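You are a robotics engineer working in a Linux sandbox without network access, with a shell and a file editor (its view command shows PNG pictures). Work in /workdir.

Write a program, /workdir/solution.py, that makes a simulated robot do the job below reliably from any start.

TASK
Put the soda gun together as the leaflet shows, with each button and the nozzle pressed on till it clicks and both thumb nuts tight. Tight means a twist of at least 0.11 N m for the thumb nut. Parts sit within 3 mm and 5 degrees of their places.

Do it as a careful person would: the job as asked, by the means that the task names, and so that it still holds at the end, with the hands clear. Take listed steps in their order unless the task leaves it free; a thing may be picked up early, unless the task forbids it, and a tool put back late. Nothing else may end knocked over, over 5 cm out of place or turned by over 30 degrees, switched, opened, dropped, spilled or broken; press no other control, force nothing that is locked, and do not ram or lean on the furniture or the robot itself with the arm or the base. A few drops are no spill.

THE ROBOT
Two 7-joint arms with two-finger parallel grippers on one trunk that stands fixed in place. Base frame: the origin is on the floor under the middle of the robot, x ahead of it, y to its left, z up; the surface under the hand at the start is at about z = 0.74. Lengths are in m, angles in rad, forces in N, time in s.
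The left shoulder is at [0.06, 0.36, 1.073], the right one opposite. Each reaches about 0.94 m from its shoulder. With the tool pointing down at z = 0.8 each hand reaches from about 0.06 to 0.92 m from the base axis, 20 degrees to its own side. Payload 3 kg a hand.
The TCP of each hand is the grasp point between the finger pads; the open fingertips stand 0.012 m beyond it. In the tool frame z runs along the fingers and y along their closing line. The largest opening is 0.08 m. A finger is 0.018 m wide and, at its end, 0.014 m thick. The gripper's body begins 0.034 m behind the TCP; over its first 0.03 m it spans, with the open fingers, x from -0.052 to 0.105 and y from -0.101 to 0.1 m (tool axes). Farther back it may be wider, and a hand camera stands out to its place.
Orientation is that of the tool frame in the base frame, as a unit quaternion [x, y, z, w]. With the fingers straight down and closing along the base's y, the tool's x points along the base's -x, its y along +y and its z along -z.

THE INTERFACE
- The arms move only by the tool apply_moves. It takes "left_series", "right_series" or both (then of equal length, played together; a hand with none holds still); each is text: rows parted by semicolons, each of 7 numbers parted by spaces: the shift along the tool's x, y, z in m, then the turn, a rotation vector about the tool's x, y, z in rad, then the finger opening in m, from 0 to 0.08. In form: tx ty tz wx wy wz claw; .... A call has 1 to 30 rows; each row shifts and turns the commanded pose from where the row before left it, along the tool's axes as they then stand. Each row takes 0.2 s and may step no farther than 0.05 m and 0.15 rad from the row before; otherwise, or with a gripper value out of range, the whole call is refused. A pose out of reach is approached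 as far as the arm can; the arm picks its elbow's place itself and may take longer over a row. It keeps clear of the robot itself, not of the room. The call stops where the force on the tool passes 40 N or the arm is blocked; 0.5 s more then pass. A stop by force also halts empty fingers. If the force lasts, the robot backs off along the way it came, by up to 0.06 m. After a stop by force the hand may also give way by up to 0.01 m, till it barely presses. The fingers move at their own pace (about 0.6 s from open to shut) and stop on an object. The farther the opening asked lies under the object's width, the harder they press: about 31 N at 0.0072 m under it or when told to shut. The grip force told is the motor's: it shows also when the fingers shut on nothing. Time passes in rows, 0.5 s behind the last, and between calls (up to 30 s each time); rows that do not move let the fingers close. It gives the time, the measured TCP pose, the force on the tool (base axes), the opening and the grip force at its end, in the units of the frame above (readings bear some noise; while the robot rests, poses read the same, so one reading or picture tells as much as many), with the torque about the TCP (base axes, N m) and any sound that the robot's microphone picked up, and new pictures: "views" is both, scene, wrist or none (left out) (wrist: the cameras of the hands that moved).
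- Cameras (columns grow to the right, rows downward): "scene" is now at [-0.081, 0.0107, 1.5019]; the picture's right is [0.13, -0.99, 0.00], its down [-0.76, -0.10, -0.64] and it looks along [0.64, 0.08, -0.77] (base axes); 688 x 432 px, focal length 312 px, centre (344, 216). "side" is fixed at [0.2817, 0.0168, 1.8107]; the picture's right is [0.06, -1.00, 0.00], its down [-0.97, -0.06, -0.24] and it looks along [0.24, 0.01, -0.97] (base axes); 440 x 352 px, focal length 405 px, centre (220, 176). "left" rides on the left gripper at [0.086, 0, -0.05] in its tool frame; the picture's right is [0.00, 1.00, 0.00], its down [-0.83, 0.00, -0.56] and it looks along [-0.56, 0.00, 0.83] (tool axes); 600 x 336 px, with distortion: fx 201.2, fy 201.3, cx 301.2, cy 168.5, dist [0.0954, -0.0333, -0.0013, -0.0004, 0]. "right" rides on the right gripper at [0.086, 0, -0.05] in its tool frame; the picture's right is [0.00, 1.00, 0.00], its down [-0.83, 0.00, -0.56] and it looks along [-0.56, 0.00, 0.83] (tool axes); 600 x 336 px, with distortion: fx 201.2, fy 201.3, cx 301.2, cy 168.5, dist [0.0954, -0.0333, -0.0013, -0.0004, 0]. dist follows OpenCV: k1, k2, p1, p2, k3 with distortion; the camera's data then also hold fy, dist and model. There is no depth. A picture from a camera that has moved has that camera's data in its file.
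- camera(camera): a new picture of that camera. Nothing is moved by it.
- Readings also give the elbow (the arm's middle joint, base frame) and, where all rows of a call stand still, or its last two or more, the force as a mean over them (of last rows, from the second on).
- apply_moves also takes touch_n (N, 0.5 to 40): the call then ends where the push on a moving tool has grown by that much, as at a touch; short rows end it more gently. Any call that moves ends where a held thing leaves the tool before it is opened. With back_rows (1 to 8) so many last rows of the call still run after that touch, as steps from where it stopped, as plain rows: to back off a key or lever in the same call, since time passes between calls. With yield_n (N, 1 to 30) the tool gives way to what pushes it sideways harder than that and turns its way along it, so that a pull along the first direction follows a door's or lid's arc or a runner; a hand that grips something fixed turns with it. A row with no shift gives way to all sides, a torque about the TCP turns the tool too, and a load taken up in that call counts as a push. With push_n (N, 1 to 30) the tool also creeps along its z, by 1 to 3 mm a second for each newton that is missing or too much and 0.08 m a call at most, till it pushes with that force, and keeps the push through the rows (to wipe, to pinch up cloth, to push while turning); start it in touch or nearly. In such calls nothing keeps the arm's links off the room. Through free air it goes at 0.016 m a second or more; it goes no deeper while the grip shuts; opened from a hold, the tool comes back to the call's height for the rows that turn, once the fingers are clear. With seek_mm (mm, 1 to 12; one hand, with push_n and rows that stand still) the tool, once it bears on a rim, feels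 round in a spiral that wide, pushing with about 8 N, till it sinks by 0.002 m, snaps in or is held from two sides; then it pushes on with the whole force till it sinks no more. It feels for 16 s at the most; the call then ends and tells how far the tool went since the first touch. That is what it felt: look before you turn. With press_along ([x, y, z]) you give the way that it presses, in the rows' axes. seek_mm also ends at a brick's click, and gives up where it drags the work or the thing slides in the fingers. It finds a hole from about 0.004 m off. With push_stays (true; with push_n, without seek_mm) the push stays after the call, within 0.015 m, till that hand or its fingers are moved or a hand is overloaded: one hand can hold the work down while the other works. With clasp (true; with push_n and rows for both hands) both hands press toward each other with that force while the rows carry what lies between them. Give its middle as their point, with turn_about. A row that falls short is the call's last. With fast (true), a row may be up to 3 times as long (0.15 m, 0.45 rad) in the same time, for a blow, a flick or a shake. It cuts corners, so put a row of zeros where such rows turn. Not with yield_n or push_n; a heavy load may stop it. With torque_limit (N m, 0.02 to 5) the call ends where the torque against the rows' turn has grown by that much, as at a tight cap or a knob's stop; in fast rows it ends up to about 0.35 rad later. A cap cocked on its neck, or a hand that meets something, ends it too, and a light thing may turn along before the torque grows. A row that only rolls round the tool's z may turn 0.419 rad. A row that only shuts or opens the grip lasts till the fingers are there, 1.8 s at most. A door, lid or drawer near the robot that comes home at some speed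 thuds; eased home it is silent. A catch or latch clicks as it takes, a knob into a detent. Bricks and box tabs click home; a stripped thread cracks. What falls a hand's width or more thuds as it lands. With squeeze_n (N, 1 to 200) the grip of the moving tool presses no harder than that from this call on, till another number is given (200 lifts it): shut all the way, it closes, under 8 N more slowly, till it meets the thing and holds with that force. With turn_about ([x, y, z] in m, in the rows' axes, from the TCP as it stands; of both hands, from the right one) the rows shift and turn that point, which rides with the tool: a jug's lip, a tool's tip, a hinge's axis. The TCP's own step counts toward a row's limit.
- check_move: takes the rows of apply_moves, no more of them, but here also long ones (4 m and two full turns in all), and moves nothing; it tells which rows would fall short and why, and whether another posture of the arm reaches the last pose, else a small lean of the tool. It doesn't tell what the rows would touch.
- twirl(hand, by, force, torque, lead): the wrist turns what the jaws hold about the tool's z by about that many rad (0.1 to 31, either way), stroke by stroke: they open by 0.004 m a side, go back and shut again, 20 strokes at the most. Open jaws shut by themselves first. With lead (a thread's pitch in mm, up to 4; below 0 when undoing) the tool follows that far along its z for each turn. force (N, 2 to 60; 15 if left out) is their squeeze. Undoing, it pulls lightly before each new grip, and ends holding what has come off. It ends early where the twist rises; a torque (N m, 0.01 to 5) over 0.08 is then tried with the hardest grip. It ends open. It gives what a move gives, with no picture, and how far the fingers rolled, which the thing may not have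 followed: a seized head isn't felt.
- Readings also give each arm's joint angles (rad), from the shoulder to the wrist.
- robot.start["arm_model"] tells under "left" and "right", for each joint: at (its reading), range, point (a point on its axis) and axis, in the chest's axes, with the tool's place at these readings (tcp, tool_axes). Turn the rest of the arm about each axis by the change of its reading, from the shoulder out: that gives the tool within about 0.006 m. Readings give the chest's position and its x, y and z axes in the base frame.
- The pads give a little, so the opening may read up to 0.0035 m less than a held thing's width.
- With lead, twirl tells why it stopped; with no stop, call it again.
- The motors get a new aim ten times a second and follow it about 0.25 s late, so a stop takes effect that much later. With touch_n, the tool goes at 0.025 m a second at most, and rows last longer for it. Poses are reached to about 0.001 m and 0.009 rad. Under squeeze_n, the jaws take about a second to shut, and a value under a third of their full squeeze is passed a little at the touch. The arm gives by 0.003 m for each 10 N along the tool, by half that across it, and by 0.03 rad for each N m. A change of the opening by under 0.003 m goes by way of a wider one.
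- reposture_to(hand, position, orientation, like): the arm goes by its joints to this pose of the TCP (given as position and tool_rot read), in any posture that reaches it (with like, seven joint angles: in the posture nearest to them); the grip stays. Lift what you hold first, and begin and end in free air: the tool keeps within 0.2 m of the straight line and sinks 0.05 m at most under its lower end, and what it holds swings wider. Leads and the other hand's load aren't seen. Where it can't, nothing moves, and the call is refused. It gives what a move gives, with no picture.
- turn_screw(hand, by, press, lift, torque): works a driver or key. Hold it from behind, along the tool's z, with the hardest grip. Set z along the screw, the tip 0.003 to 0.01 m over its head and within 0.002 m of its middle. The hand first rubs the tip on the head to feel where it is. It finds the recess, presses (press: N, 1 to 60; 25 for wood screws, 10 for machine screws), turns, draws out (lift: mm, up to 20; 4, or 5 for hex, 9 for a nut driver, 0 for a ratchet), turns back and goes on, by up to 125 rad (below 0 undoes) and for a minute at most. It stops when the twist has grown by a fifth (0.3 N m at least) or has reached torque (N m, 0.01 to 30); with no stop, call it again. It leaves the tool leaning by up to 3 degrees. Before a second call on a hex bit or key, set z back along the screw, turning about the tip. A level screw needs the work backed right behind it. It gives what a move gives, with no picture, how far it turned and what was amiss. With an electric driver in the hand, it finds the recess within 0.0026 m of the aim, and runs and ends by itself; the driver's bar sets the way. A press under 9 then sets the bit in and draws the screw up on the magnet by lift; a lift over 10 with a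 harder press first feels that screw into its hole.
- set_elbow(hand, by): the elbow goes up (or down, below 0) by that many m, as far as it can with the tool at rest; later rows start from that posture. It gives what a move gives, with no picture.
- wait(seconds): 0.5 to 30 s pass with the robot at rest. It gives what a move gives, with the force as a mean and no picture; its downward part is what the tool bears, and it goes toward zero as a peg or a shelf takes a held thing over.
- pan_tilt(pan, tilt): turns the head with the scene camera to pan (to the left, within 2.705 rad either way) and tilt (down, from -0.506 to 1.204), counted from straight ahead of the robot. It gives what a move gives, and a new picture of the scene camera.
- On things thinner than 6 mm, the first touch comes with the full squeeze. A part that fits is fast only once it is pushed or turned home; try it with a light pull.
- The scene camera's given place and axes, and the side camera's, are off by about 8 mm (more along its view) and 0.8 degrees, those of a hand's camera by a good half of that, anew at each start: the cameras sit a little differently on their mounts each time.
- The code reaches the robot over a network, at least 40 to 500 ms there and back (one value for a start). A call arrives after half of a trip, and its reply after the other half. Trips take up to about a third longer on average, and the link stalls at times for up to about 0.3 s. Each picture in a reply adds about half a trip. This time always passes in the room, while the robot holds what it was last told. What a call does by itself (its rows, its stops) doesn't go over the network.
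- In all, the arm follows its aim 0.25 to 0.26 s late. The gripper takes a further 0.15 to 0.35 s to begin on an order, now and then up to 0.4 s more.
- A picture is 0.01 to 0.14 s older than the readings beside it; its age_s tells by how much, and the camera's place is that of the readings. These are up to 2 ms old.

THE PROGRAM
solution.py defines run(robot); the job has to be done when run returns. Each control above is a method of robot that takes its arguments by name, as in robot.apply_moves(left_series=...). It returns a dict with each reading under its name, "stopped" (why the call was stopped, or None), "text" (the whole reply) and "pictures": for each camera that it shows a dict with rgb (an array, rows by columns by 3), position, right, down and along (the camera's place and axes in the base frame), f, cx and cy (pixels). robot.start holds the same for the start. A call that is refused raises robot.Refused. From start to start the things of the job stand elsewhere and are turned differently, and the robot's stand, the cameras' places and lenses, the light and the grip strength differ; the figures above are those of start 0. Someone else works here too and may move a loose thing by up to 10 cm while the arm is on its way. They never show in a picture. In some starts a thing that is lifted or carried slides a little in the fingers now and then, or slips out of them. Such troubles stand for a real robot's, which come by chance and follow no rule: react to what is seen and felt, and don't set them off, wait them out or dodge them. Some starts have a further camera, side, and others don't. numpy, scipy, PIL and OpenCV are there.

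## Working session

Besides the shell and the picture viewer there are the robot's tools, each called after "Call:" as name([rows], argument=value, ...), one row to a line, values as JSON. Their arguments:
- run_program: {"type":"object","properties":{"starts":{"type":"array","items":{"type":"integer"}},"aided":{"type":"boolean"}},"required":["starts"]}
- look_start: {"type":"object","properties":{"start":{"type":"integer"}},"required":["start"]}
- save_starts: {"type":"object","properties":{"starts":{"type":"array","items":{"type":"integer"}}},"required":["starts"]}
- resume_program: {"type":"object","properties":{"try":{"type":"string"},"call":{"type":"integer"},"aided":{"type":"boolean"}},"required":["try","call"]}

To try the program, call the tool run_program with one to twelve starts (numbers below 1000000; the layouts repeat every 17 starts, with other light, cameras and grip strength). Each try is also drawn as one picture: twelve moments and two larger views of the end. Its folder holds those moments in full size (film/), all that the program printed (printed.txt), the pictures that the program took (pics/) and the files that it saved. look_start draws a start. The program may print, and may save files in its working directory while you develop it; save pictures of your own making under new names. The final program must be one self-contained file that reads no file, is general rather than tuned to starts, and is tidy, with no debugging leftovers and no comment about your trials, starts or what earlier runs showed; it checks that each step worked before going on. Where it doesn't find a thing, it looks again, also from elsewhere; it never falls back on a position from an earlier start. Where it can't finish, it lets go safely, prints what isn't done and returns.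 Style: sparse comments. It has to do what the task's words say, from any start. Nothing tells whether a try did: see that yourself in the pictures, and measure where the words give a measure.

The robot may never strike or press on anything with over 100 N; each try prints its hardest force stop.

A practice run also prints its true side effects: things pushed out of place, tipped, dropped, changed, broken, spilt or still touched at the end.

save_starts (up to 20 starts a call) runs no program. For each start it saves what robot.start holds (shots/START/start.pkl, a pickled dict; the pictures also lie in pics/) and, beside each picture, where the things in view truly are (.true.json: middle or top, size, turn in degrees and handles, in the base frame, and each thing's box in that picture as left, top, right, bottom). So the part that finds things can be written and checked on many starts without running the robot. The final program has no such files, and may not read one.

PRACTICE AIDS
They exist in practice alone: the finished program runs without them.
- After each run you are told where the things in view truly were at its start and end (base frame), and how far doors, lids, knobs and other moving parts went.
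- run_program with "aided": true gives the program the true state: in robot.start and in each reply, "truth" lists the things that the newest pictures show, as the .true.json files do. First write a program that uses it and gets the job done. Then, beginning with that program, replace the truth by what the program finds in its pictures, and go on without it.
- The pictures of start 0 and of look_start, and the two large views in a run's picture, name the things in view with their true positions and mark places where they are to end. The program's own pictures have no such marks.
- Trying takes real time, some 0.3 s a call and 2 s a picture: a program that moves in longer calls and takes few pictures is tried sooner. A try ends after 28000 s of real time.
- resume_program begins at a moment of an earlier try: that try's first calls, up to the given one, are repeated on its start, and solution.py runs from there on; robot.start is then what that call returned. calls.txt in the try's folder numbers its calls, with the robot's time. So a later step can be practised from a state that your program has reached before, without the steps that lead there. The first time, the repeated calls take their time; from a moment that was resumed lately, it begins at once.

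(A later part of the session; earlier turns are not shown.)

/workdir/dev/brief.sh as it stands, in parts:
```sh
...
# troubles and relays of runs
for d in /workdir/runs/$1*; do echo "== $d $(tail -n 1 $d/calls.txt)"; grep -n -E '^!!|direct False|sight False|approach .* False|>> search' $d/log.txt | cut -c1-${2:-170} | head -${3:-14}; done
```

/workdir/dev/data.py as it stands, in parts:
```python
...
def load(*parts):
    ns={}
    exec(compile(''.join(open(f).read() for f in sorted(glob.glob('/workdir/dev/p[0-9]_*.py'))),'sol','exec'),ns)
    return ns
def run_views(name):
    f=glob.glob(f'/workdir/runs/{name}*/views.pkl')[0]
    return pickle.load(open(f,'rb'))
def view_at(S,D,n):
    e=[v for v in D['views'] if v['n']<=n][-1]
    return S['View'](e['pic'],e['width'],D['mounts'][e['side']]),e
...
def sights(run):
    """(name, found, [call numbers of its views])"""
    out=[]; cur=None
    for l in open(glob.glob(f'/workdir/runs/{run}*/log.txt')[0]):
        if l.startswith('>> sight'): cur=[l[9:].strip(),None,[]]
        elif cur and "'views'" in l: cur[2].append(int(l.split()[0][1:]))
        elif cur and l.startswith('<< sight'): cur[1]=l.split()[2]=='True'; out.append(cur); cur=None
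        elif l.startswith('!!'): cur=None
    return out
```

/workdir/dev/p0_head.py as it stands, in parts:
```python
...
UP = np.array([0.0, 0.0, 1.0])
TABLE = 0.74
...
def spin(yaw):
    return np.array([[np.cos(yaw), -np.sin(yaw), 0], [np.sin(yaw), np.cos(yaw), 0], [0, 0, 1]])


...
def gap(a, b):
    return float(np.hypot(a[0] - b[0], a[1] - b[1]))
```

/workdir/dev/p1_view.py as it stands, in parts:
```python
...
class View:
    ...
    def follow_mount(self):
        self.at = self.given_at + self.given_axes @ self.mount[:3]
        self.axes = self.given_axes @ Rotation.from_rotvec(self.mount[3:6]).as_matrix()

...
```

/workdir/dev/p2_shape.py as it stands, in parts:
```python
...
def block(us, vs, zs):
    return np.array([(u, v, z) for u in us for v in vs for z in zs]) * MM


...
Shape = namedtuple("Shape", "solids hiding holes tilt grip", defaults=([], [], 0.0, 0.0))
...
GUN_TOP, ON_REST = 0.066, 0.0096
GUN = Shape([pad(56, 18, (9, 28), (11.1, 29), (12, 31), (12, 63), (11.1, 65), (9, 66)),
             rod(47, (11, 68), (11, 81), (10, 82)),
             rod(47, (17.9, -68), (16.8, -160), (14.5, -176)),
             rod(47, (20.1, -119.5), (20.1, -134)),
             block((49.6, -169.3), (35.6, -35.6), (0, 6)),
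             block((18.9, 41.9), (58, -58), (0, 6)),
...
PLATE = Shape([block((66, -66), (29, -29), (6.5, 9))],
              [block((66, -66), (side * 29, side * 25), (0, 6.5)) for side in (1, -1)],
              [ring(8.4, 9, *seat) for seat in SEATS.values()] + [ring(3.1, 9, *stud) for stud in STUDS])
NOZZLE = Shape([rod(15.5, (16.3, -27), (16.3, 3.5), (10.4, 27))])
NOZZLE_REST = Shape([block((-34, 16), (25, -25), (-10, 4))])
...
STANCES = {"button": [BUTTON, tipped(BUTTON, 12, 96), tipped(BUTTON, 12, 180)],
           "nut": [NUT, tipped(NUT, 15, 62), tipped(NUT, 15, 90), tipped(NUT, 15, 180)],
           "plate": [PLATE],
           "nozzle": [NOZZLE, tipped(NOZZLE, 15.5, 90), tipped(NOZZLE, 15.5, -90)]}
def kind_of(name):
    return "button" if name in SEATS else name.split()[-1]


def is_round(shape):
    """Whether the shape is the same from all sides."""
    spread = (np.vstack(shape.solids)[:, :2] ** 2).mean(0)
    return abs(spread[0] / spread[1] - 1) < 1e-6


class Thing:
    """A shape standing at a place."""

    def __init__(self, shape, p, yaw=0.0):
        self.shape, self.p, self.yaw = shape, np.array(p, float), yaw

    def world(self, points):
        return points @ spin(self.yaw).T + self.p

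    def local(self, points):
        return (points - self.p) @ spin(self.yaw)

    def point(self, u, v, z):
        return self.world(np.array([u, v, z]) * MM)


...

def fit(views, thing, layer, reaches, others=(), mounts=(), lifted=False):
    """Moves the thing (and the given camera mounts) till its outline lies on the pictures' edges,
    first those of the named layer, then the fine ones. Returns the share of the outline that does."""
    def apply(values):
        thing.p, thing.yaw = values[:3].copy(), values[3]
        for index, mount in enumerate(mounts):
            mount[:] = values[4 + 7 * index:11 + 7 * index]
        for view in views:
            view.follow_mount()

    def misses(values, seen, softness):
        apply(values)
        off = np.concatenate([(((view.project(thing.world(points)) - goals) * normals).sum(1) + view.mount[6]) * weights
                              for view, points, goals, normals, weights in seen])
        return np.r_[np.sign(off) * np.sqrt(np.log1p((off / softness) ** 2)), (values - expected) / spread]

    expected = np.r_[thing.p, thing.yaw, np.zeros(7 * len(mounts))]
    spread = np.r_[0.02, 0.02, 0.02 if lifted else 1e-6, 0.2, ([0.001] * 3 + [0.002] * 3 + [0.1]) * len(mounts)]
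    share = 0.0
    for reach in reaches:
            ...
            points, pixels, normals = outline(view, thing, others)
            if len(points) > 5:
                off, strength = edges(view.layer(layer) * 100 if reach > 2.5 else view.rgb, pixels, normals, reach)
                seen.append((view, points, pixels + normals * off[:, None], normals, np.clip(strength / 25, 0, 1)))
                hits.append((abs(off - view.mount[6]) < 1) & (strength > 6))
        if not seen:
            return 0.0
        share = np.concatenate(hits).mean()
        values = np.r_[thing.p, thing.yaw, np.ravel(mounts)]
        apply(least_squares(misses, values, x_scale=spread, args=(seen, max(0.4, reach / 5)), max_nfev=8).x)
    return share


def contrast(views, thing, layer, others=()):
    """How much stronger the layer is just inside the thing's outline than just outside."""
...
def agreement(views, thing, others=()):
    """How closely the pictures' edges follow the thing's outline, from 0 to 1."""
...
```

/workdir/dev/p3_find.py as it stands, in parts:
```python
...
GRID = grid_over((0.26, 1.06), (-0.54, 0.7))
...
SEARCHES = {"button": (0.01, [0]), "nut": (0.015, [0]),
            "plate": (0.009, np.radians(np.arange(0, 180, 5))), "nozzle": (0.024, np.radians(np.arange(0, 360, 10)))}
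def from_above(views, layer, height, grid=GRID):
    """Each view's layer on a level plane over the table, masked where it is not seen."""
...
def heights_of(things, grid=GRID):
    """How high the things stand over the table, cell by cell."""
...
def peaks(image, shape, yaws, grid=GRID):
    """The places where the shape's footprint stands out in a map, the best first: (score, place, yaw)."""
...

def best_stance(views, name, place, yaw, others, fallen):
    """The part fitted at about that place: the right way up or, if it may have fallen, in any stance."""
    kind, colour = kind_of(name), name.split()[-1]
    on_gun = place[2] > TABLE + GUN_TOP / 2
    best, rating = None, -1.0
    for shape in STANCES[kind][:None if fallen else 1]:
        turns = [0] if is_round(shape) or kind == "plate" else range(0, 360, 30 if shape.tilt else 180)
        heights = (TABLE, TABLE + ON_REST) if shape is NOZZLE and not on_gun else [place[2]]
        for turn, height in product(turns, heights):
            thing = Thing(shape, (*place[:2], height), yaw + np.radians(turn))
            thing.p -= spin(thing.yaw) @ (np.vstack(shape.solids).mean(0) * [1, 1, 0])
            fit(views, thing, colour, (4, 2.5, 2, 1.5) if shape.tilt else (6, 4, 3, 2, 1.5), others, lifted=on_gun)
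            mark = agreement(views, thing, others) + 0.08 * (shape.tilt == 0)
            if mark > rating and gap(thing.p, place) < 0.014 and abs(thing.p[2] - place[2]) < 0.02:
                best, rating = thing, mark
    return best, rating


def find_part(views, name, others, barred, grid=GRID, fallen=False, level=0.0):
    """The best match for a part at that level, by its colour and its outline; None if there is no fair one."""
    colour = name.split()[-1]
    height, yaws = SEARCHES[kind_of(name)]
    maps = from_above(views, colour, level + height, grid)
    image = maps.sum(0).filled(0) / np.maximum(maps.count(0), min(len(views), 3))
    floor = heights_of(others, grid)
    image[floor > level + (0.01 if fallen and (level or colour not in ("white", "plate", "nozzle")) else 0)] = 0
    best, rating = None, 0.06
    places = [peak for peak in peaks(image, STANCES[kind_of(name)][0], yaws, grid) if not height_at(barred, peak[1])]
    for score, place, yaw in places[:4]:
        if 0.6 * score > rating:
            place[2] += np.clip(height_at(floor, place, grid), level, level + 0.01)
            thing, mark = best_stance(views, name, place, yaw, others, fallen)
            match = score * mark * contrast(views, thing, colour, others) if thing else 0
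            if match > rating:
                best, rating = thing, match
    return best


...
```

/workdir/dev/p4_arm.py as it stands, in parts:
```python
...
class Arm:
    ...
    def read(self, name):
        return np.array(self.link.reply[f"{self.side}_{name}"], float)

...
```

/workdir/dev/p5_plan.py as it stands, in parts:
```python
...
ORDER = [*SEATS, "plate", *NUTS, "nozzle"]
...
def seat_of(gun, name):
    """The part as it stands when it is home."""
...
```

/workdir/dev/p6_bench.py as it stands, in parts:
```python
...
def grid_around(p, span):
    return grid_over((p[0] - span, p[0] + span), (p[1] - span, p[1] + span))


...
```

View /workdir/v/a.png

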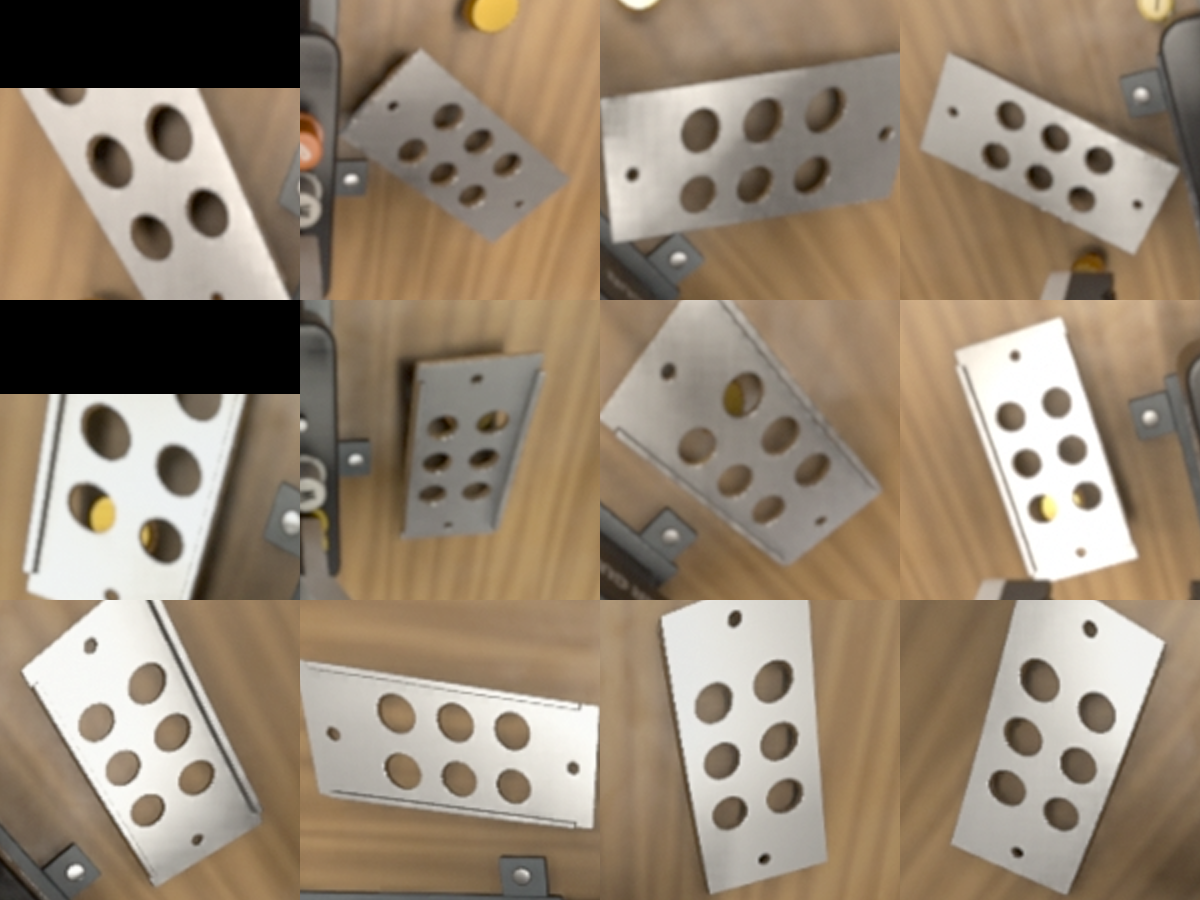

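```bash
cd /workdir/dev; python3 - <<'E'
def edit(f,*pairs):
    p=open(f).read()
    for a,b in pairs:
        assert p.count(a)==1,(f,a,p.count(a))
        p=p.replace(a,b)
    open(f,'w').write(p)
edit('p2_shape.py',
('''NOZZLE = Shape(''','''FLIPPED_PLATE = Shape([block((66, -66), (29, -29), (0, 2.5)),
                       *(block((57, -57), (side * 29, side * 27), (0, 9)) for side in (1, -1))],
                      holes=[hole - UP * 0.0065 for hole in PLATE.holes], tilt=np.pi, grip=0.005)
NOZZLE = Shape('''),
('''"plate": [PLATE],''','''"plate": [PLATE, FLIPPED_PLATE],'''),
('''    """A shape standing at a place."""

    def __init__(self, shape, p, yaw=0.0):
        self.shape, self.p, self.yaw = shape, np.array(p, float), yaw

    def world(self, points):
        return points @ spin(self.yaw).T + self.p

    def local(self, points):
        return (points - self.p) @ spin(self.yaw)
''','''    """A shape standing at a place; it leans if it is propped on something."""

    def __init__(self, shape, p, yaw=0.0):
        self.shape, self.p, self.yaw, self.lean = shape, np.array(p, float), yaw, np.eye(3)

    @property
    def axes(self):
        return spin(self.yaw) @ self.lean

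    @property
    def propped(self):
        return self.lean[2, 2] < 1

    def world(self, points):
        return points @ self.axes.T + self.p

    def local(self, points):
        return (points - self.p) @ self.axes
'''),
('''mounts=(), lifted=False):''','''mounts=(), lifted=False, propped=False):'''),
('''    def apply(values):
        thing.p, thing.yaw = values[:3].copy(), values[3]
        for index, mount in enumerate(mounts):
            mount[:] = values[4 + 7 * index:11 + 7 * index]
        for view in views:
            view.follow_mount()

    def misses(values, seen, softness):
        apply(values)
''','''    def apply(chosen):
        values[free] = chosen
        thing.p, thing.yaw = values[:3].copy(), values[3]
        thing.lean = Rotation.from_rotvec([*values[4:6], 0]).as_matrix()
        for index, mount in enumerate(mounts):
            mount[:] = values[6 + 7 * index:13 + 7 * index]
        for view in views:
            view.follow_mount()

    def misses(chosen, seen, softness):
        apply(chosen)
'''),
('''(values - expected) / spread]

    expected = np.r_[thing.p, thing.yaw, np.zeros(7 * len(mounts))]
    spread = np.r_[0.02, 0.02, 0.02 if lifted else 1e-6, 0.2, ([0.001] * 3 + [0.002] * 3 + [0.1]) * len(mounts)]
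''','''(chosen - expected) / spread]

    values = np.r_[thing.p, thing.yaw, 0, 0, np.ravel(mounts)]
    spread = np.r_[0.02, 0.02, 0.02 * (lifted or propped), 0.2, [0.2 * propped] * 2,
                   ([0.001] * 3 + [0.002] * 3 + [0.1]) * len(mounts)]
    free = spread > 0
    expected, spread = (values * (np.arange(len(values)) < 4))[free], spread[free]
'''),
('''        values = np.r_[thing.p, thing.yaw, np.ravel(mounts)]
        apply(least_squares(misses, values, x_scale''','''        apply(least_squares(misses, values[free], x_scale'''))
p=open('p3_find.py').read()
a=p.index('def best_stance('); b=p.index('def find_part(')
p=p[:a]+'''def stance_fits(views, name, place, yaw, others, fallen):
    """The part fitted at about that place: the right way up and, if it may have fallen, in each other stance."""
    kind, colour = kind_of(name), name.split()[-1]
    on_gun = place[2] > TABLE + GUN_TOP / 2
    for shape in STANCES[kind][:None if fallen else 1]:
        turns = [0] if is_round(shape) or kind == "plate" else range(0, 360, 30 if shape.tilt else 180)
        heights = (TABLE, TABLE + ON_REST) if shape is NOZZLE and not on_gun else [place[2]]
        reaches = (4, 2.5, 2, 1.5) if shape.tilt and kind != "plate" else (6, 4, 3, 2, 1.5)
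        for turn, height in product(turns, heights):
            thing = Thing(shape, (*place[:2], height), yaw + np.radians(turn))
            thing.p -= spin(thing.yaw) @ (np.vstack(shape.solids).mean(0) * [1, 1, 0])
            fit(views, thing, colour, reaches, others, lifted=on_gun)
            yield thing
            if fallen and (shape is PLATE or shape is NOZZLE):
                thing = Thing(shape, thing.p + UP * 0.008, thing.yaw)
                fit(views, thing, colour, (12, 9, 6, 4, 3, 2, 1.5), others, propped=True)
                yield thing


def best_stance(views, name, place, yaw, others, fallen):
    best, rating = None, -1.0
    for thing in stance_fits(views, name, place, yaw, others, fallen):
        mark = agreement(views, thing, others) + 0.08 * (thing.shape.tilt == 0) - 0.2 * thing.propped
        near = gap(thing.p, place) < 0.014 + 0.016 * thing.propped and abs(thing.p[2] - place[2]) < 0.03
        if mark > rating and near:
            best, rating = thing, mark
    return best, rating


'''+p[b:]
open('p3_find.py','w').write(p)
E
cat > t40.py <<'E'
"""plate / nozzle fits in the stress run, against the truth"""
from data import *
import time
S=load(); globals().update(S)
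name=sys.argv[1]
for run in sys.argv[2:]:
    D=run_views(run); gun=Thing(GUN,*D['gun']); L=open(glob.glob(f'/workdir/runs/{run}*/log.txt')[0]).read().split('\n')
    groups=[]; cur=None
    for l in L:
        if l.startswith('>> sight '+name) or l.startswith('>> search '+name): cur=[l[3:9]]; groups.append(cur)
        elif l.startswith('>>') or l.startswith('!!') or l.startswith('<<'): cur=None
        elif cur and "'views'" in l: cur.append(int(l.split()[0][1:]))
    seen=set()
    for g in groups:
        for ns in ([g[1:]] if g[0]=='sight ' else [g[1:9],g[9:17]]):
            if not ns: continue
            es=[view_at(S,D,n) for n in ns]; vs=[v for v,e in es]
            T=[t for v,e in es for t in e['truth'] or [] if t['name'].endswith(name)]
            if not T: continue
            T=T[-1]; key=(g[0],len(ns),ns[0]-g[1]>0,*np.round(T['centre'],2))
            if key in seen: continue
            seen.add(key)
            others=[gun]+[seat_of(gun,n) for n in ORDER[:ORDER.index(name)]]
            c=np.array(T['centre']); grid=grid_around(c,.1); t0=time.time()
            h,yaws=SEARCHES[name]; maps=from_above(vs,name,h,grid)
            image = maps.sum(0).filled(0) / np.maximum(maps.count(0), min(len(vs), 3)); image[heights_of(others,grid)>0]=0
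            pk=peaks(image,STANCES[name][0],yaws,grid)
            line=f"{run[-2:]} {g[0]}{len(ns)} #{ns[0]} tilt {T['tilt']} z {c[2]-.74:.3f} "
            if pk:
                score,place,yaw=pk[0]; line+=f'peak {score:.2f} off {gap(place,c)*1000:.0f} |'
                for t in stance_fits(vs,name,place,yaw,others,True):
                    if not (name=='nozzle' and t.shape.tilt): line+=f" {agreement(vs,t,others):.2f}"+(f"({np.degrees(np.arccos(t.lean[2,2])):.0f}d z{(t.p[2]-.74)*1000:.0f} o{gap(t.p,c)*1000:.0f})" if t.propped else '')
            r=find_part(vs,name,others,np.zeros(GRID.shape[:2],bool),grid,True)
            print(line,'=>',r and (f"tilt {np.degrees(r.shape.tilt):.0f} {'propped' if r.propped else ''} off {gap(r.p,c)*1000:.1f} c {contrast(vs,r,name,others):.2f}"),flush=True)
E
(python3 t40.py plate 027_start17 027_start21 027_start26 > /tmp/a.txt & python3 t40.py plate 027_start23 > /tmp/b.txt; wait); cat /tmp/a.txt /tmp/b.txt
```

```text
17 sight 2 #747 tilt 0 z 0.004 peak 0.77 off 2 | 0.83 0.86(0d z-0 o1) 0.37 => tilt 0  off 1.0 c 0.82
17 search8 #764 tilt 180 z 0.004 peak 0.64 off 0 | 0.39 0.78(0d z-5 o0) 0.65 => tilt 0 propped off 0.5 c 0.75
17 sight 2 #782 tilt 180 z 0.004 peak 0.73 off 0 | 0.27 0.85(1d z-5 o0) 0.62 => tilt 0 propped off 0.2 c 0.79
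17 sight 2 #794 tilt 180 z 0.004 peak 0.75 off 3 | 0.36 0.73(1d z-4 o1) 0.54 => tilt 0 propped off 0.8 c 0.76
17 search8 #818 tilt 0 z 0.004 peak 0.66 off 0 | 0.76 0.76(1d z0 o1) 0.31 => tilt 0  off 0.9 c 0.64
17 sight 2 #837 tilt 0 z 0.004 peak 0.79 off 0 | 0.81 0.84(0d z0 o1) 0.24 => tilt 0  off 0.6 c 0.88
21 sight 2 #512 tilt 0 z 0.004 peak 0.75 off 0 | 0.67 0.69(0d z0 o1) 0.30 => tilt 0  off 1.5 c 0.73
21 search8 #529 tilt 9 z 0.014 peak 0.44 off 2 | 0.30 0.52(9d z10 o1) 0.22 => tilt 0 propped off 0.7 c 0.52
21 search8 #549 tilt 9 z 0.014 peak 0.48 off 4 | 0.21 0.47(9d z9 o1) 0.19 => tilt 0 propped off 0.8 c 0.78
26 sight 2 #717 tilt 0 z 0.004 peak 0.75 off 0 | 0.64 0.70(0d z1 o1) 0.29 => tilt 0  off 0.6 c 0.73
26 search8 #733 tilt 167 z 0.019 peak 0.43 off 4 | 0.22 0.50(13d z11 o2) 0.21 => tilt 0 propped off 2.2 c 0.62
26 search8 #753 tilt 167 z 0.019 peak 0.40 off 6 | 0.18 0.41(13d z11 o2) 0.21 => tilt 0 propped off 2.0 c 0.73
23 sight 2 #826 tilt 0 z 0.004 peak 0.80 off 0 | 0.84 0.84(0d z-0 o0) 0.29 => tilt 0  off 0.4 c 0.84
23 search8 #844 tilt 180 z 0.004 peak 0.66 off 2 | 0.37 0.81(0d z-5 o1) 0.70 => tilt 180  off 1.1 c 0.83
23 sight 2 #864 tilt 180 z 0.004 peak 0.69 off 0 | 0.22 0.82(0d z-5 o1) 0.50 => tilt 0 propped off 1.1 c 0.83
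23 sight 2 #878 tilt 180 z 0.004 peak 0.72 off 2 | 0.29 0.80(0d z-5 o0) 0.58 => tilt 0 propped off 0.5 c 0.71
23 search8 #900 tilt 174 z 0.008 peak 0.64 off 0 | 0.54 0.73(6d z-2 o1) 0.44 => tilt 0  off 0.8 c 0.77
23 sight 2 #920 tilt 174 z 0.008 peak 0.70 off 0 | 0.48 0.85(7d z-2 o1) 0.32 => tilt 0 propped off 1.1 c 0.77
23 sight 2 #933 tilt 180 z 0.004 peak 0.75 off 2 | 0.30 0.85(1d z-6 o1) 0.63 => tilt 0 propped off 0.8 c 0.90
23 sight 2 #954 tilt 180 z 0.004 peak 0.77 off 2 | 0.29 0.86(1d z-6 o1) 0.62 => tilt 0 propped off 0.8 c 0.87
23 sight 2 #966 tilt 180 z 0.004 peak 0.77 off 0 | 0.30 0.85(1d z-5 o1) 0.58 => tilt 0 propped off 0.9 c 0.89
23 sight 2 #979 tilt 180 z 0.004 peak 0.73 off 0 | 0.19 0.89(0d z-6 o0) 0.62 => tilt 0 propped off 0.4 c 0.73
23 sight 2 #1012 tilt 180 z 0.004 peak 0.75 off 0 | 0.26 0.81(1d z-6 o1) 0.61 => tilt 0 propped off 1.1 c 0.77
```

```bash
cd /workdir; wc -l dev/p*.py; cat dev/p0_head.py dev/p1_view.py dev/p2_shape.py
```

```text
   52 dev/p0_head.py
   96 dev/p1_view.py
  221 dev/p2_shape.py
  152 dev/p3_find.py
  179 dev/p4_arm.py
  148 dev/p5_plan.py
  160 dev/p6_bench.py
  245 dev/p7_job.py
 1253 total
"""Assemble the soda gun: six buttons, the plate, two thumb nuts and the nozzle."""
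from collections import namedtuple
from itertools import product

import cv2
import numpy as np
from scipy import ndimage
from scipy.optimize import least_squares
from scipy.spatial import ConvexHull
from scipy.spatial.transform import Rotation

MM = 0.001
UP = np.array([0.0, 0.0, 1.0])
TABLE = 0.74

# The hand, in its tool frame.
CAMERA_AT = np.array([0.086, 0.0, -0.05])
CAMERA_AXES = np.array([[0.0, -0.8269, -0.5623], [1.0, 0.0, 0.0], [0.0, -0.5623, 0.8269]])
FINGERTIP, PAD_MIDDLE = 0.012, 0.005
OPEN, SHUT = 0.08, 0.0


class Trouble(Exception):
    """A step did not work."""


def spin(yaw):
    return np.array([[np.cos(yaw), -np.sin(yaw), 0], [np.sin(yaw), np.cos(yaw), 0], [0, 0, 1]])


class Pose(namedtuple("Pose", "p yaw pitch roll", defaults=(0.0, 0.0))):
    """A hand with its fingers down. At yaw 0 the camera is on the robot's side; a positive pitch lowers it."""

    @property
    def axes(self):
        (sp, sr), (cp, cr) = np.sin(self[2:]), np.cos(self[2:])
        return spin(self.yaw) @ [[-cp, sp * sr, sp * cr], [0, cr, -sr], [-sp, -cp * sr, -cp * cr]]

    def shifted(self, by):
        return self._replace(p=self.p + by)


def wrap(angle, about=0.0):
    return about + (angle - about + np.pi) % (2 * np.pi) - np.pi


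def heading(yaw):
    return np.array([np.cos(yaw), np.sin(yaw), 0.0])


def gap(a, b):
    return float(np.hypot(a[0] - b[0], a[1] - b[1]))


# ---------------------------------------------------------------- pictures

WOOD = np.array([1.0, 0.76, 0.5])
ANY = (-999, -998, 998, 999)

# Hue, saturation, brightness against the wood, and chroma.
# A span fades in over its first two figures and out over its last two.
COLOURS = {
    "red": ((-12, -2, 11, 17), (0.15, 0.3, 1, 2), ANY),
    "green": ((65, 95, 140, 165), (0.08, 0.2, 1, 2), ANY),
    "blue": ((195, 215, 235, 250), (0.1, 0.25, 1, 2), ANY),
    "yellow": ((38, 43, 52, 62), (0.25, 0.45, 1, 2), ANY),
    "white": (ANY, (-2, -1, 0.18, 0.36), (0.4, 0.7, 8, 9)),
    "orange": ((13, 19, 25, 29), (0.3, 0.55, 1, 2), ANY),
    "nut": ((31, 36, 56, 66), (0.4, 0.68, 1, 2), ANY),
    "plate": (ANY, (-2, -1, 0.15, 0.33), (0.25, 0.45, 8, 9)),
    "nozzle": (ANY, ANY, (-2, -1, 0.7, 1.1), (-2, -1, 0.1, 0.3)),
    "grey": (ANY, (-2, -1, 0.1, 0.45), ANY),
    "wood": ((21, 27, 35, 41), (0.15, 0.27, 0.66, 0.8), (0.1, 0.2, 8, 9)),
}


class View:
    """A hand camera's picture. Its mount holds the camera's errors: shift, turn and the swell of outlines."""

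    def __init__(self, picture, opening, mount):
        self.rgb = np.asarray(picture["rgb"], np.float32)
        self.given_at = np.array(picture["position"], float)
        axes = np.array([picture["right"], picture["down"], picture["along"]], float).T
        self.given_axes = Rotation.from_matrix(axes).as_matrix()
        self.focal = np.array([picture["f"], picture.get("fy", picture["f"])], float)
        self.centre = np.array([picture["cx"], picture["cy"]], float) - 0.5
        self.dist = np.array(picture.get("dist", np.zeros(5)), float)
        self.tool_axes = Rotation.from_matrix(self.given_axes @ CAMERA_AXES.T).as_matrix()
        self.tool_at = self.given_at - self.tool_axes @ CAMERA_AT
        self.mount = mount
        self.follow_mount()

        self.clear = np.ones(self.rgb.shape[:2], np.float32)
        for solid in finger_solids(opening):
            corners = self.project(solid @ self.tool_axes.T + self.tool_at)
            cv2.fillConvexPoly(self.clear, cv2.convexHull(corners.astype(np.int32)), 0)

        # Colours are measured against the table's wood, which takes out the light and the camera's cast.
        smooth = self.smoothed()
        hsv = cv2.cvtColor(smooth, cv2.COLOR_RGB2HSV)
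        warm = smooth[(abs(hsv[..., 0] - 30) < 18) & (hsv[..., 1] > 0.3) & (hsv[..., 2] > 30)]
        self.wood = np.median(warm / warm[:, 1:2], 0) * np.median(warm[:, 1]) if len(warm) else WOOD * 99
        self.last_layer = {}

    def smoothed(self):
        return cv2.GaussianBlur(self.rgb, (0, 0), 0.6) + 3

    def layer(self, name):
        """How well each pixel matches the named colour, from 0 to 1."""
        if name not in self.last_layer:
            balanced = np.float32(self.smoothed() * WOOD / self.wood)
            hue, saturation, light = cv2.split(cv2.cvtColor(balanced, cv2.COLOR_RGB2HSV))
            channels = (hue + 30) % 360 - 30, saturation, light, saturation * light
            matches = [np.interp(c, span, (0, 1, 1, 0)) for c, span in zip(channels, COLOURS[name])]
            self.last_layer = {name: np.prod(matches, 0).astype(np.float32)}
        return self.last_layer[name]

    def follow_mount(self):
        self.at = self.given_at + self.given_axes @ self.mount[:3]
        self.axes = self.given_axes @ Rotation.from_rotvec(self.mount[3:6]).as_matrix()

    def flat(self, points):
        local = (points - self.at) @ self.axes
        return local[..., :2] / np.maximum(local[..., 2:], 1e-3)

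    def project(self, points):
        flat = self.flat(points)
        x, y = flat[..., 0], flat[..., 1]
        k1, k2, p1, p2, k3 = self.dist
        r2 = np.minimum(x * x + y * y, 3.0)
        gain = 1 + r2 * (k1 + r2 * (k2 + r2 * k3))
        bent = np.stack([x * gain + 2 * p1 * x * y + p2 * (r2 + 2 * x * x),
                         y * gain + 2 * p2 * x * y + p1 * (r2 + 2 * y * y)], -1)
        return bent * self.focal + self.centre


def sample(image, pixels, method=cv2.INTER_LINEAR):
    """The image at a two-dimensional array of pixels; zero outside."""
    return cv2.remap(image, pixels.astype(np.float32), None, method)


def finger_solids(opening):
    def section(depth, inner, outer, z, side):
        return [(x, side * (opening / 2 + y), z) for x in (depth, -depth) for y in (inner, outer)]

    for side in (1, -1):
        yield np.array(section(0.012, -0.004, 0.016, 0.014, side) + section(0.012, -0.004, 0.018, -0.012, side))
        yield np.array(section(0.012, -0.002, 0.018, -0.008, side) + section(0.02, 0.012, 0.05, -0.05, side))


# ---------------------------------------------------------------- shapes (sizes in mm)

def ring(radius, z, u=0.0, v=0.0):
    angles = np.linspace(0, 2 * np.pi, 40, endpoint=False)
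    return np.c_[u + radius * np.cos(angles), v + radius * np.sin(angles), np.full(40, z)] * MM


def post(*profile):
    return np.vstack([ring(radius, z) for radius, z in profile])


def rod(height, *profile):
    return post(*profile)[:, [2, 0, 1]] + UP * height * MM


def block(us, vs, zs):
    return np.array([(u, v, z) for u in us for v in vs for z in zs]) * MM


def pad(u, v, *profile):
    return np.vstack([ring(radius, z, i * u, j * v) for i in (1, -1) for j in (1, -1) for radius, z in profile])


# A shape is convex solids whose outline is seen, solids that only hide it, and the rims of holes.
# One that has fallen over also has its tilt, and the height of the place to grip.
Shape = namedtuple("Shape", "solids hiding holes tilt grip", defaults=([], [], 0.0, 0.0))


def tipped(shape, grip, degrees):
    """The shape with its top tilted toward u, resting on the table with the place to grip over its origin."""
    turn = Rotation.from_euler("y", degrees, degrees=True)
    solids = [turn.apply(solid - UP * grip * MM) for solid in shape.solids]
    lift = -np.vstack(solids)[:, 2].min()
    return Shape([solid + UP * lift for solid in solids], tilt=np.radians(abs(degrees)), grip=lift)


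# In the gun's frame u runs to the spigot and v to the left of that; seats are in the leaflet's order.
SEATS = {"red": (26, -13), "green": (0, -13), "blue": (-26, -13),
         "yellow": (26, 13), "white": (0, 13), "orange": (-26, 13)}
STUDS = [(55, 0), (-55, 0)]
GUN_TOP, ON_REST = 0.066, 0.0096

GUN = Shape([pad(56, 18, (9, 28), (11.1, 29), (12, 31), (12, 63), (11.1, 65), (9, 66)),
             rod(47, (11, 68), (11, 81), (10, 82)),
             rod(47, (17.9, -68), (16.8, -160), (14.5, -176)),
             rod(47, (20.1, -119.5), (20.1, -134)),
             block((49.6, -169.3), (35.6, -35.6), (0, 6)),
             block((18.9, 41.9), (58, -58), (0, 6)),
             block((-138.2, -161.4), (58, -58), (0, 6))],
            [rod(47, (14, -170), (14, -210)), block((-140, -120), (26, -26), (0, 35)),
             block((-55, 40), (26, -26), (0, 30)),
             *(np.r_[ring(2.6, 67, *stud), ring(2.6, 82, *stud)] for stud in STUDS),
             *(np.r_[ring(3, 67, *seat), ring(3, 74, *seat)] for seat in SEATS.values())])
BUTTON = Shape([post((7.75, 1), (7.75, 16), (6.8, 17)), post((9.5, 0), (9.5, 1.5))])
NUT = Shape([post((10.3, 10), (11, 10.7), (11, 19.3), (10.3, 20)), post((5.7, 0), (5.7, 10))])
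PLATE = Shape([block((66, -66), (29, -29), (6.5, 9))],
              [block((66, -66), (side * 29, side * 25), (0, 6.5)) for side in (1, -1)],
              [ring(8.4, 9, *seat) for seat in SEATS.values()] + [ring(3.1, 9, *stud) for stud in STUDS])
FLIPPED_PLATE = Shape([block((66, -66), (29, -29), (0, 2.5)),
                       *(block((57, -57), (side * 29, side * 27), (0, 9)) for side in (1, -1))],
                      holes=[hole - UP * 0.0065 for hole in PLATE.holes], tilt=np.pi, grip=0.005)
NOZZLE = Shape([rod(15.5, (16.3, -27), (16.3, 3.5), (10.4, 27))])
NOZZLE_REST = Shape([block((-34, 16), (25, -25), (-10, 4))])

# The ways in which a part can lie, the right way first.
STANCES = {"button": [BUTTON, tipped(BUTTON, 12, 96), tipped(BUTTON, 12, 180)],
           "nut": [NUT, tipped(NUT, 15, 62), tipped(NUT, 15, 90), tipped(NUT, 15, 180)],
           "plate": [PLATE, FLIPPED_PLATE],
           "nozzle": [NOZZLE, tipped(NOZZLE, 15.5, 90), tipped(NOZZLE, 15.5, -90)]}


def kind_of(name):
    return "button" if name in SEATS else name.split()[-1]


def is_round(shape):
    """Whether the shape is the same from all sides."""
    spread = (np.vstack(shape.solids)[:, :2] ** 2).mean(0)
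    return abs(spread[0] / spread[1] - 1) < 1e-6


class Thing:
    """A shape standing at a place; it leans if it is propped on something."""

    def __init__(self, shape, p, yaw=0.0):
        self.shape, self.p, self.yaw, self.lean = shape, np.array(p, float), yaw, np.eye(3)

    @property
    def axes(self):
        return spin(self.yaw) @ self.lean

    @property
    def propped(self):
        return self.lean[2, 2] < 1

    def world(self, points):
        return points @ self.axes.T + self.p

    def local(self, points):
        return (points - self.p) @ self.axes

    def point(self, u, v, z):
        return self.world(np.array([u, v, z]) * MM)


def outline(view, thing, others=()):
    """Points of the thing's visible outline (in its own frame), their pixels and outward normals."""
    def hull(owner, solid):
        flat = view.flat(owner.world(solid)) * view.focal
        order = cv2.convexHull(flat.astype(np.float32), returnPoints=False)[:, 0]
        return solid[order], flat[order]

    shape = thing.shape
    rims = [hull(thing, solid) for solid in shape.solids + shape.holes]
    covers = [(hull(owner, solid)[1], owner.p[2] + solid[:, 2].max() - thing.p[2]) for owner in (thing, *others)
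              for solid in owner.shape.solids + owner.shape.hiding]
    found = []
    for index, (corners, flat) in enumerate(rims):
        is_hole = index >= len(shape.solids)
        lengths = np.linalg.norm(np.roll(flat, -1, 0) - flat, axis=1) + 1e-9
        ends = np.cumsum(lengths)
        along = np.linspace(0, ends[-1], min(int(ends[-1] / 2) + 1, 200), endpoint=False)
        side = np.searchsorted(ends, along, "right")
        runs = np.roll(corners, -1, 0)[side] - corners[side]
        points = corners[side] + runs * (1 + (along - ends[side]) / lengths[side])[:, None]
        spots = view.flat(thing.world(points)) * view.focal
        free = np.ones(len(points), bool)
        for other, (cover, top) in enumerate(covers):
            own = other < len(shape.solids) + len(shape.hiding)
            if not (own and (is_hole or other == index)):
                sides = np.roll(cover, -1, 0) - cover
                out = np.c_[sides[:, 1], -sides[:, 0]] / (np.linalg.norm(sides, axis=1)[:, None] + 1e-9)
                outside = (spots @ out.T - (cover * out).sum(1)).max(1)
                free &= outside > 1 if own else (outside > 3) | (points[:, 2] > top - 0.003)
        pixels = view.project(thing.world(points))
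        ahead = view.project(thing.world(points + runs * 1e-3)) - pixels
        normals = np.c_[ahead[:, 1], -ahead[:, 0]] / (np.linalg.norm(ahead, axis=1)[:, None] + 1e-12)
        free &= sample(view.clear, (pixels[:, None] + normals[:, None] * [[-3], [3]])).min(1) > 0.99
        found.append((points[free], pixels[free], normals[free] * (-1 if is_hole else 1)))
    return [np.vstack(column) for column in zip(*found)]


def edges(image, pixels, normals, reach):
    """How far along each normal the nearest strong edge lies, and how strong it is."""
    steps = np.arange(-reach - 1, reach + 1.01, 0.25)
    line = pixels[:, None] + steps[:, None] * normals[:, None]
    aside = normals[:, None, ::-1] * [1, -1]
    profile = np.atleast_3d(sum(sample(image, line + k * aside, cv2.INTER_CUBIC) for k in (-1, 0, 1)) / 3)
    slope, steps = np.linalg.norm(profile[:, 6:] - profile[:, :-6], axis=2), steps[3:-3]
    rows = np.arange(len(pixels))
    peak = np.argmax((slope * np.exp(-0.5 * (steps / reach) ** 2))[:, 1:-1], 1) + 1
    for _ in range(3):
        peak = np.clip(peak + np.sign(slope[rows, peak + 1] - slope[rows, peak - 1]).astype(int)
                       * (np.maximum(slope[rows, peak + 1], slope[rows, peak - 1]) > slope[rows, peak]),
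                       1, len(steps) - 2)
    before, top, after = (slope[rows, peak + k] for k in (-1, 0, 1))
    between = np.clip(0.5 * (before - after) / np.minimum(before - 2 * top + after, -1e-6), -1, 1)
    return steps[peak] + 0.25 * between, top


def fit(views, thing, layer, reaches, others=(), mounts=(), lifted=False, propped=False):
    """Moves the thing (and the given camera mounts) till its outline lies on the pictures' edges,
    first those of the named layer, then the fine ones. Returns the share of the outline that does."""
    def apply(chosen):
        values[free] = chosen
        thing.p, thing.yaw = values[:3].copy(), values[3]
        thing.lean = Rotation.from_rotvec([*values[4:6], 0]).as_matrix()
        for index, mount in enumerate(mounts):
            mount[:] = values[6 + 7 * index:13 + 7 * index]
        for view in views:
            view.follow_mount()

    def misses(chosen, seen, softness):
        apply(chosen)
        off = np.concatenate([(((view.project(thing.world(points)) - goals) * normals).sum(1) + view.mount[6]) * weights
                              for view, points, goals, normals, weights in seen])
        return np.r_[np.sign(off) * np.sqrt(np.log1p((off / softness) ** 2)), (chosen - expected) / spread]

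    values = np.r_[thing.p, thing.yaw, 0, 0, np.ravel(mounts)]
    spread = np.r_[0.02, 0.02, 0.02 * (lifted or propped), 0.2, [0.2 * propped] * 2,
                   ([0.001] * 3 + [0.002] * 3 + [0.1]) * len(mounts)]
    free = spread > 0
    expected, spread = (values * (np.arange(len(values)) < 4))[free], spread[free]
    share = 0.0
    for reach in reaches:
        seen, hits = [], []
        for view in views:
            points, pixels, normals = outline(view, thing, others)
            if len(points) > 5:
                off, strength = edges(view.layer(layer) * 100 if reach > 2.5 else view.rgb, pixels, normals, reach)
                seen.append((view, points, pixels + normals * off[:, None], normals, np.clip(strength / 25, 0, 1)))
                hits.append((abs(off - view.mount[6]) < 1) & (strength > 6))
        if not seen:
            return 0.0
        share = np.concatenate(hits).mean()
        apply(least_squares(misses, values[free], x_scale=spread, args=(seen, max(0.4, reach / 5)), max_nfev=8).x)
    return share


def contrast(views, thing, layer, others=()):
    """How much stronger the layer is just inside the thing's outline than just outside."""
    results = []
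    for view in views:
        _, pixels, normals = outline(view, thing, others)
        if len(pixels) > max(8, 0.4 * len(outline(view, thing)[0])):
            across = sample(view.layer(layer), pixels[:, None] + normals[:, None] * [[-3], [-1.5], [1.5], [3]])
            results.append(across[:, :2].mean() - across[:, 2:].mean())
    return sum(results) / max(len(results), min(len(views), 3))


def agreement(views, thing, others=()):
    """How closely the pictures' edges follow the thing's outline, from 0 to 1."""
    marks = [[0.0]]
    for view in views:
        _, pixels, normals = outline(view, thing, others)
        if len(pixels) > 5:
            off, strength = edges(view.rgb, pixels, normals, 1.5)
            marks.append(np.exp(-2 * (off - view.mount[6]) ** 2) * strength / (strength + 10))
    return np.concatenate(marks).mean()
```

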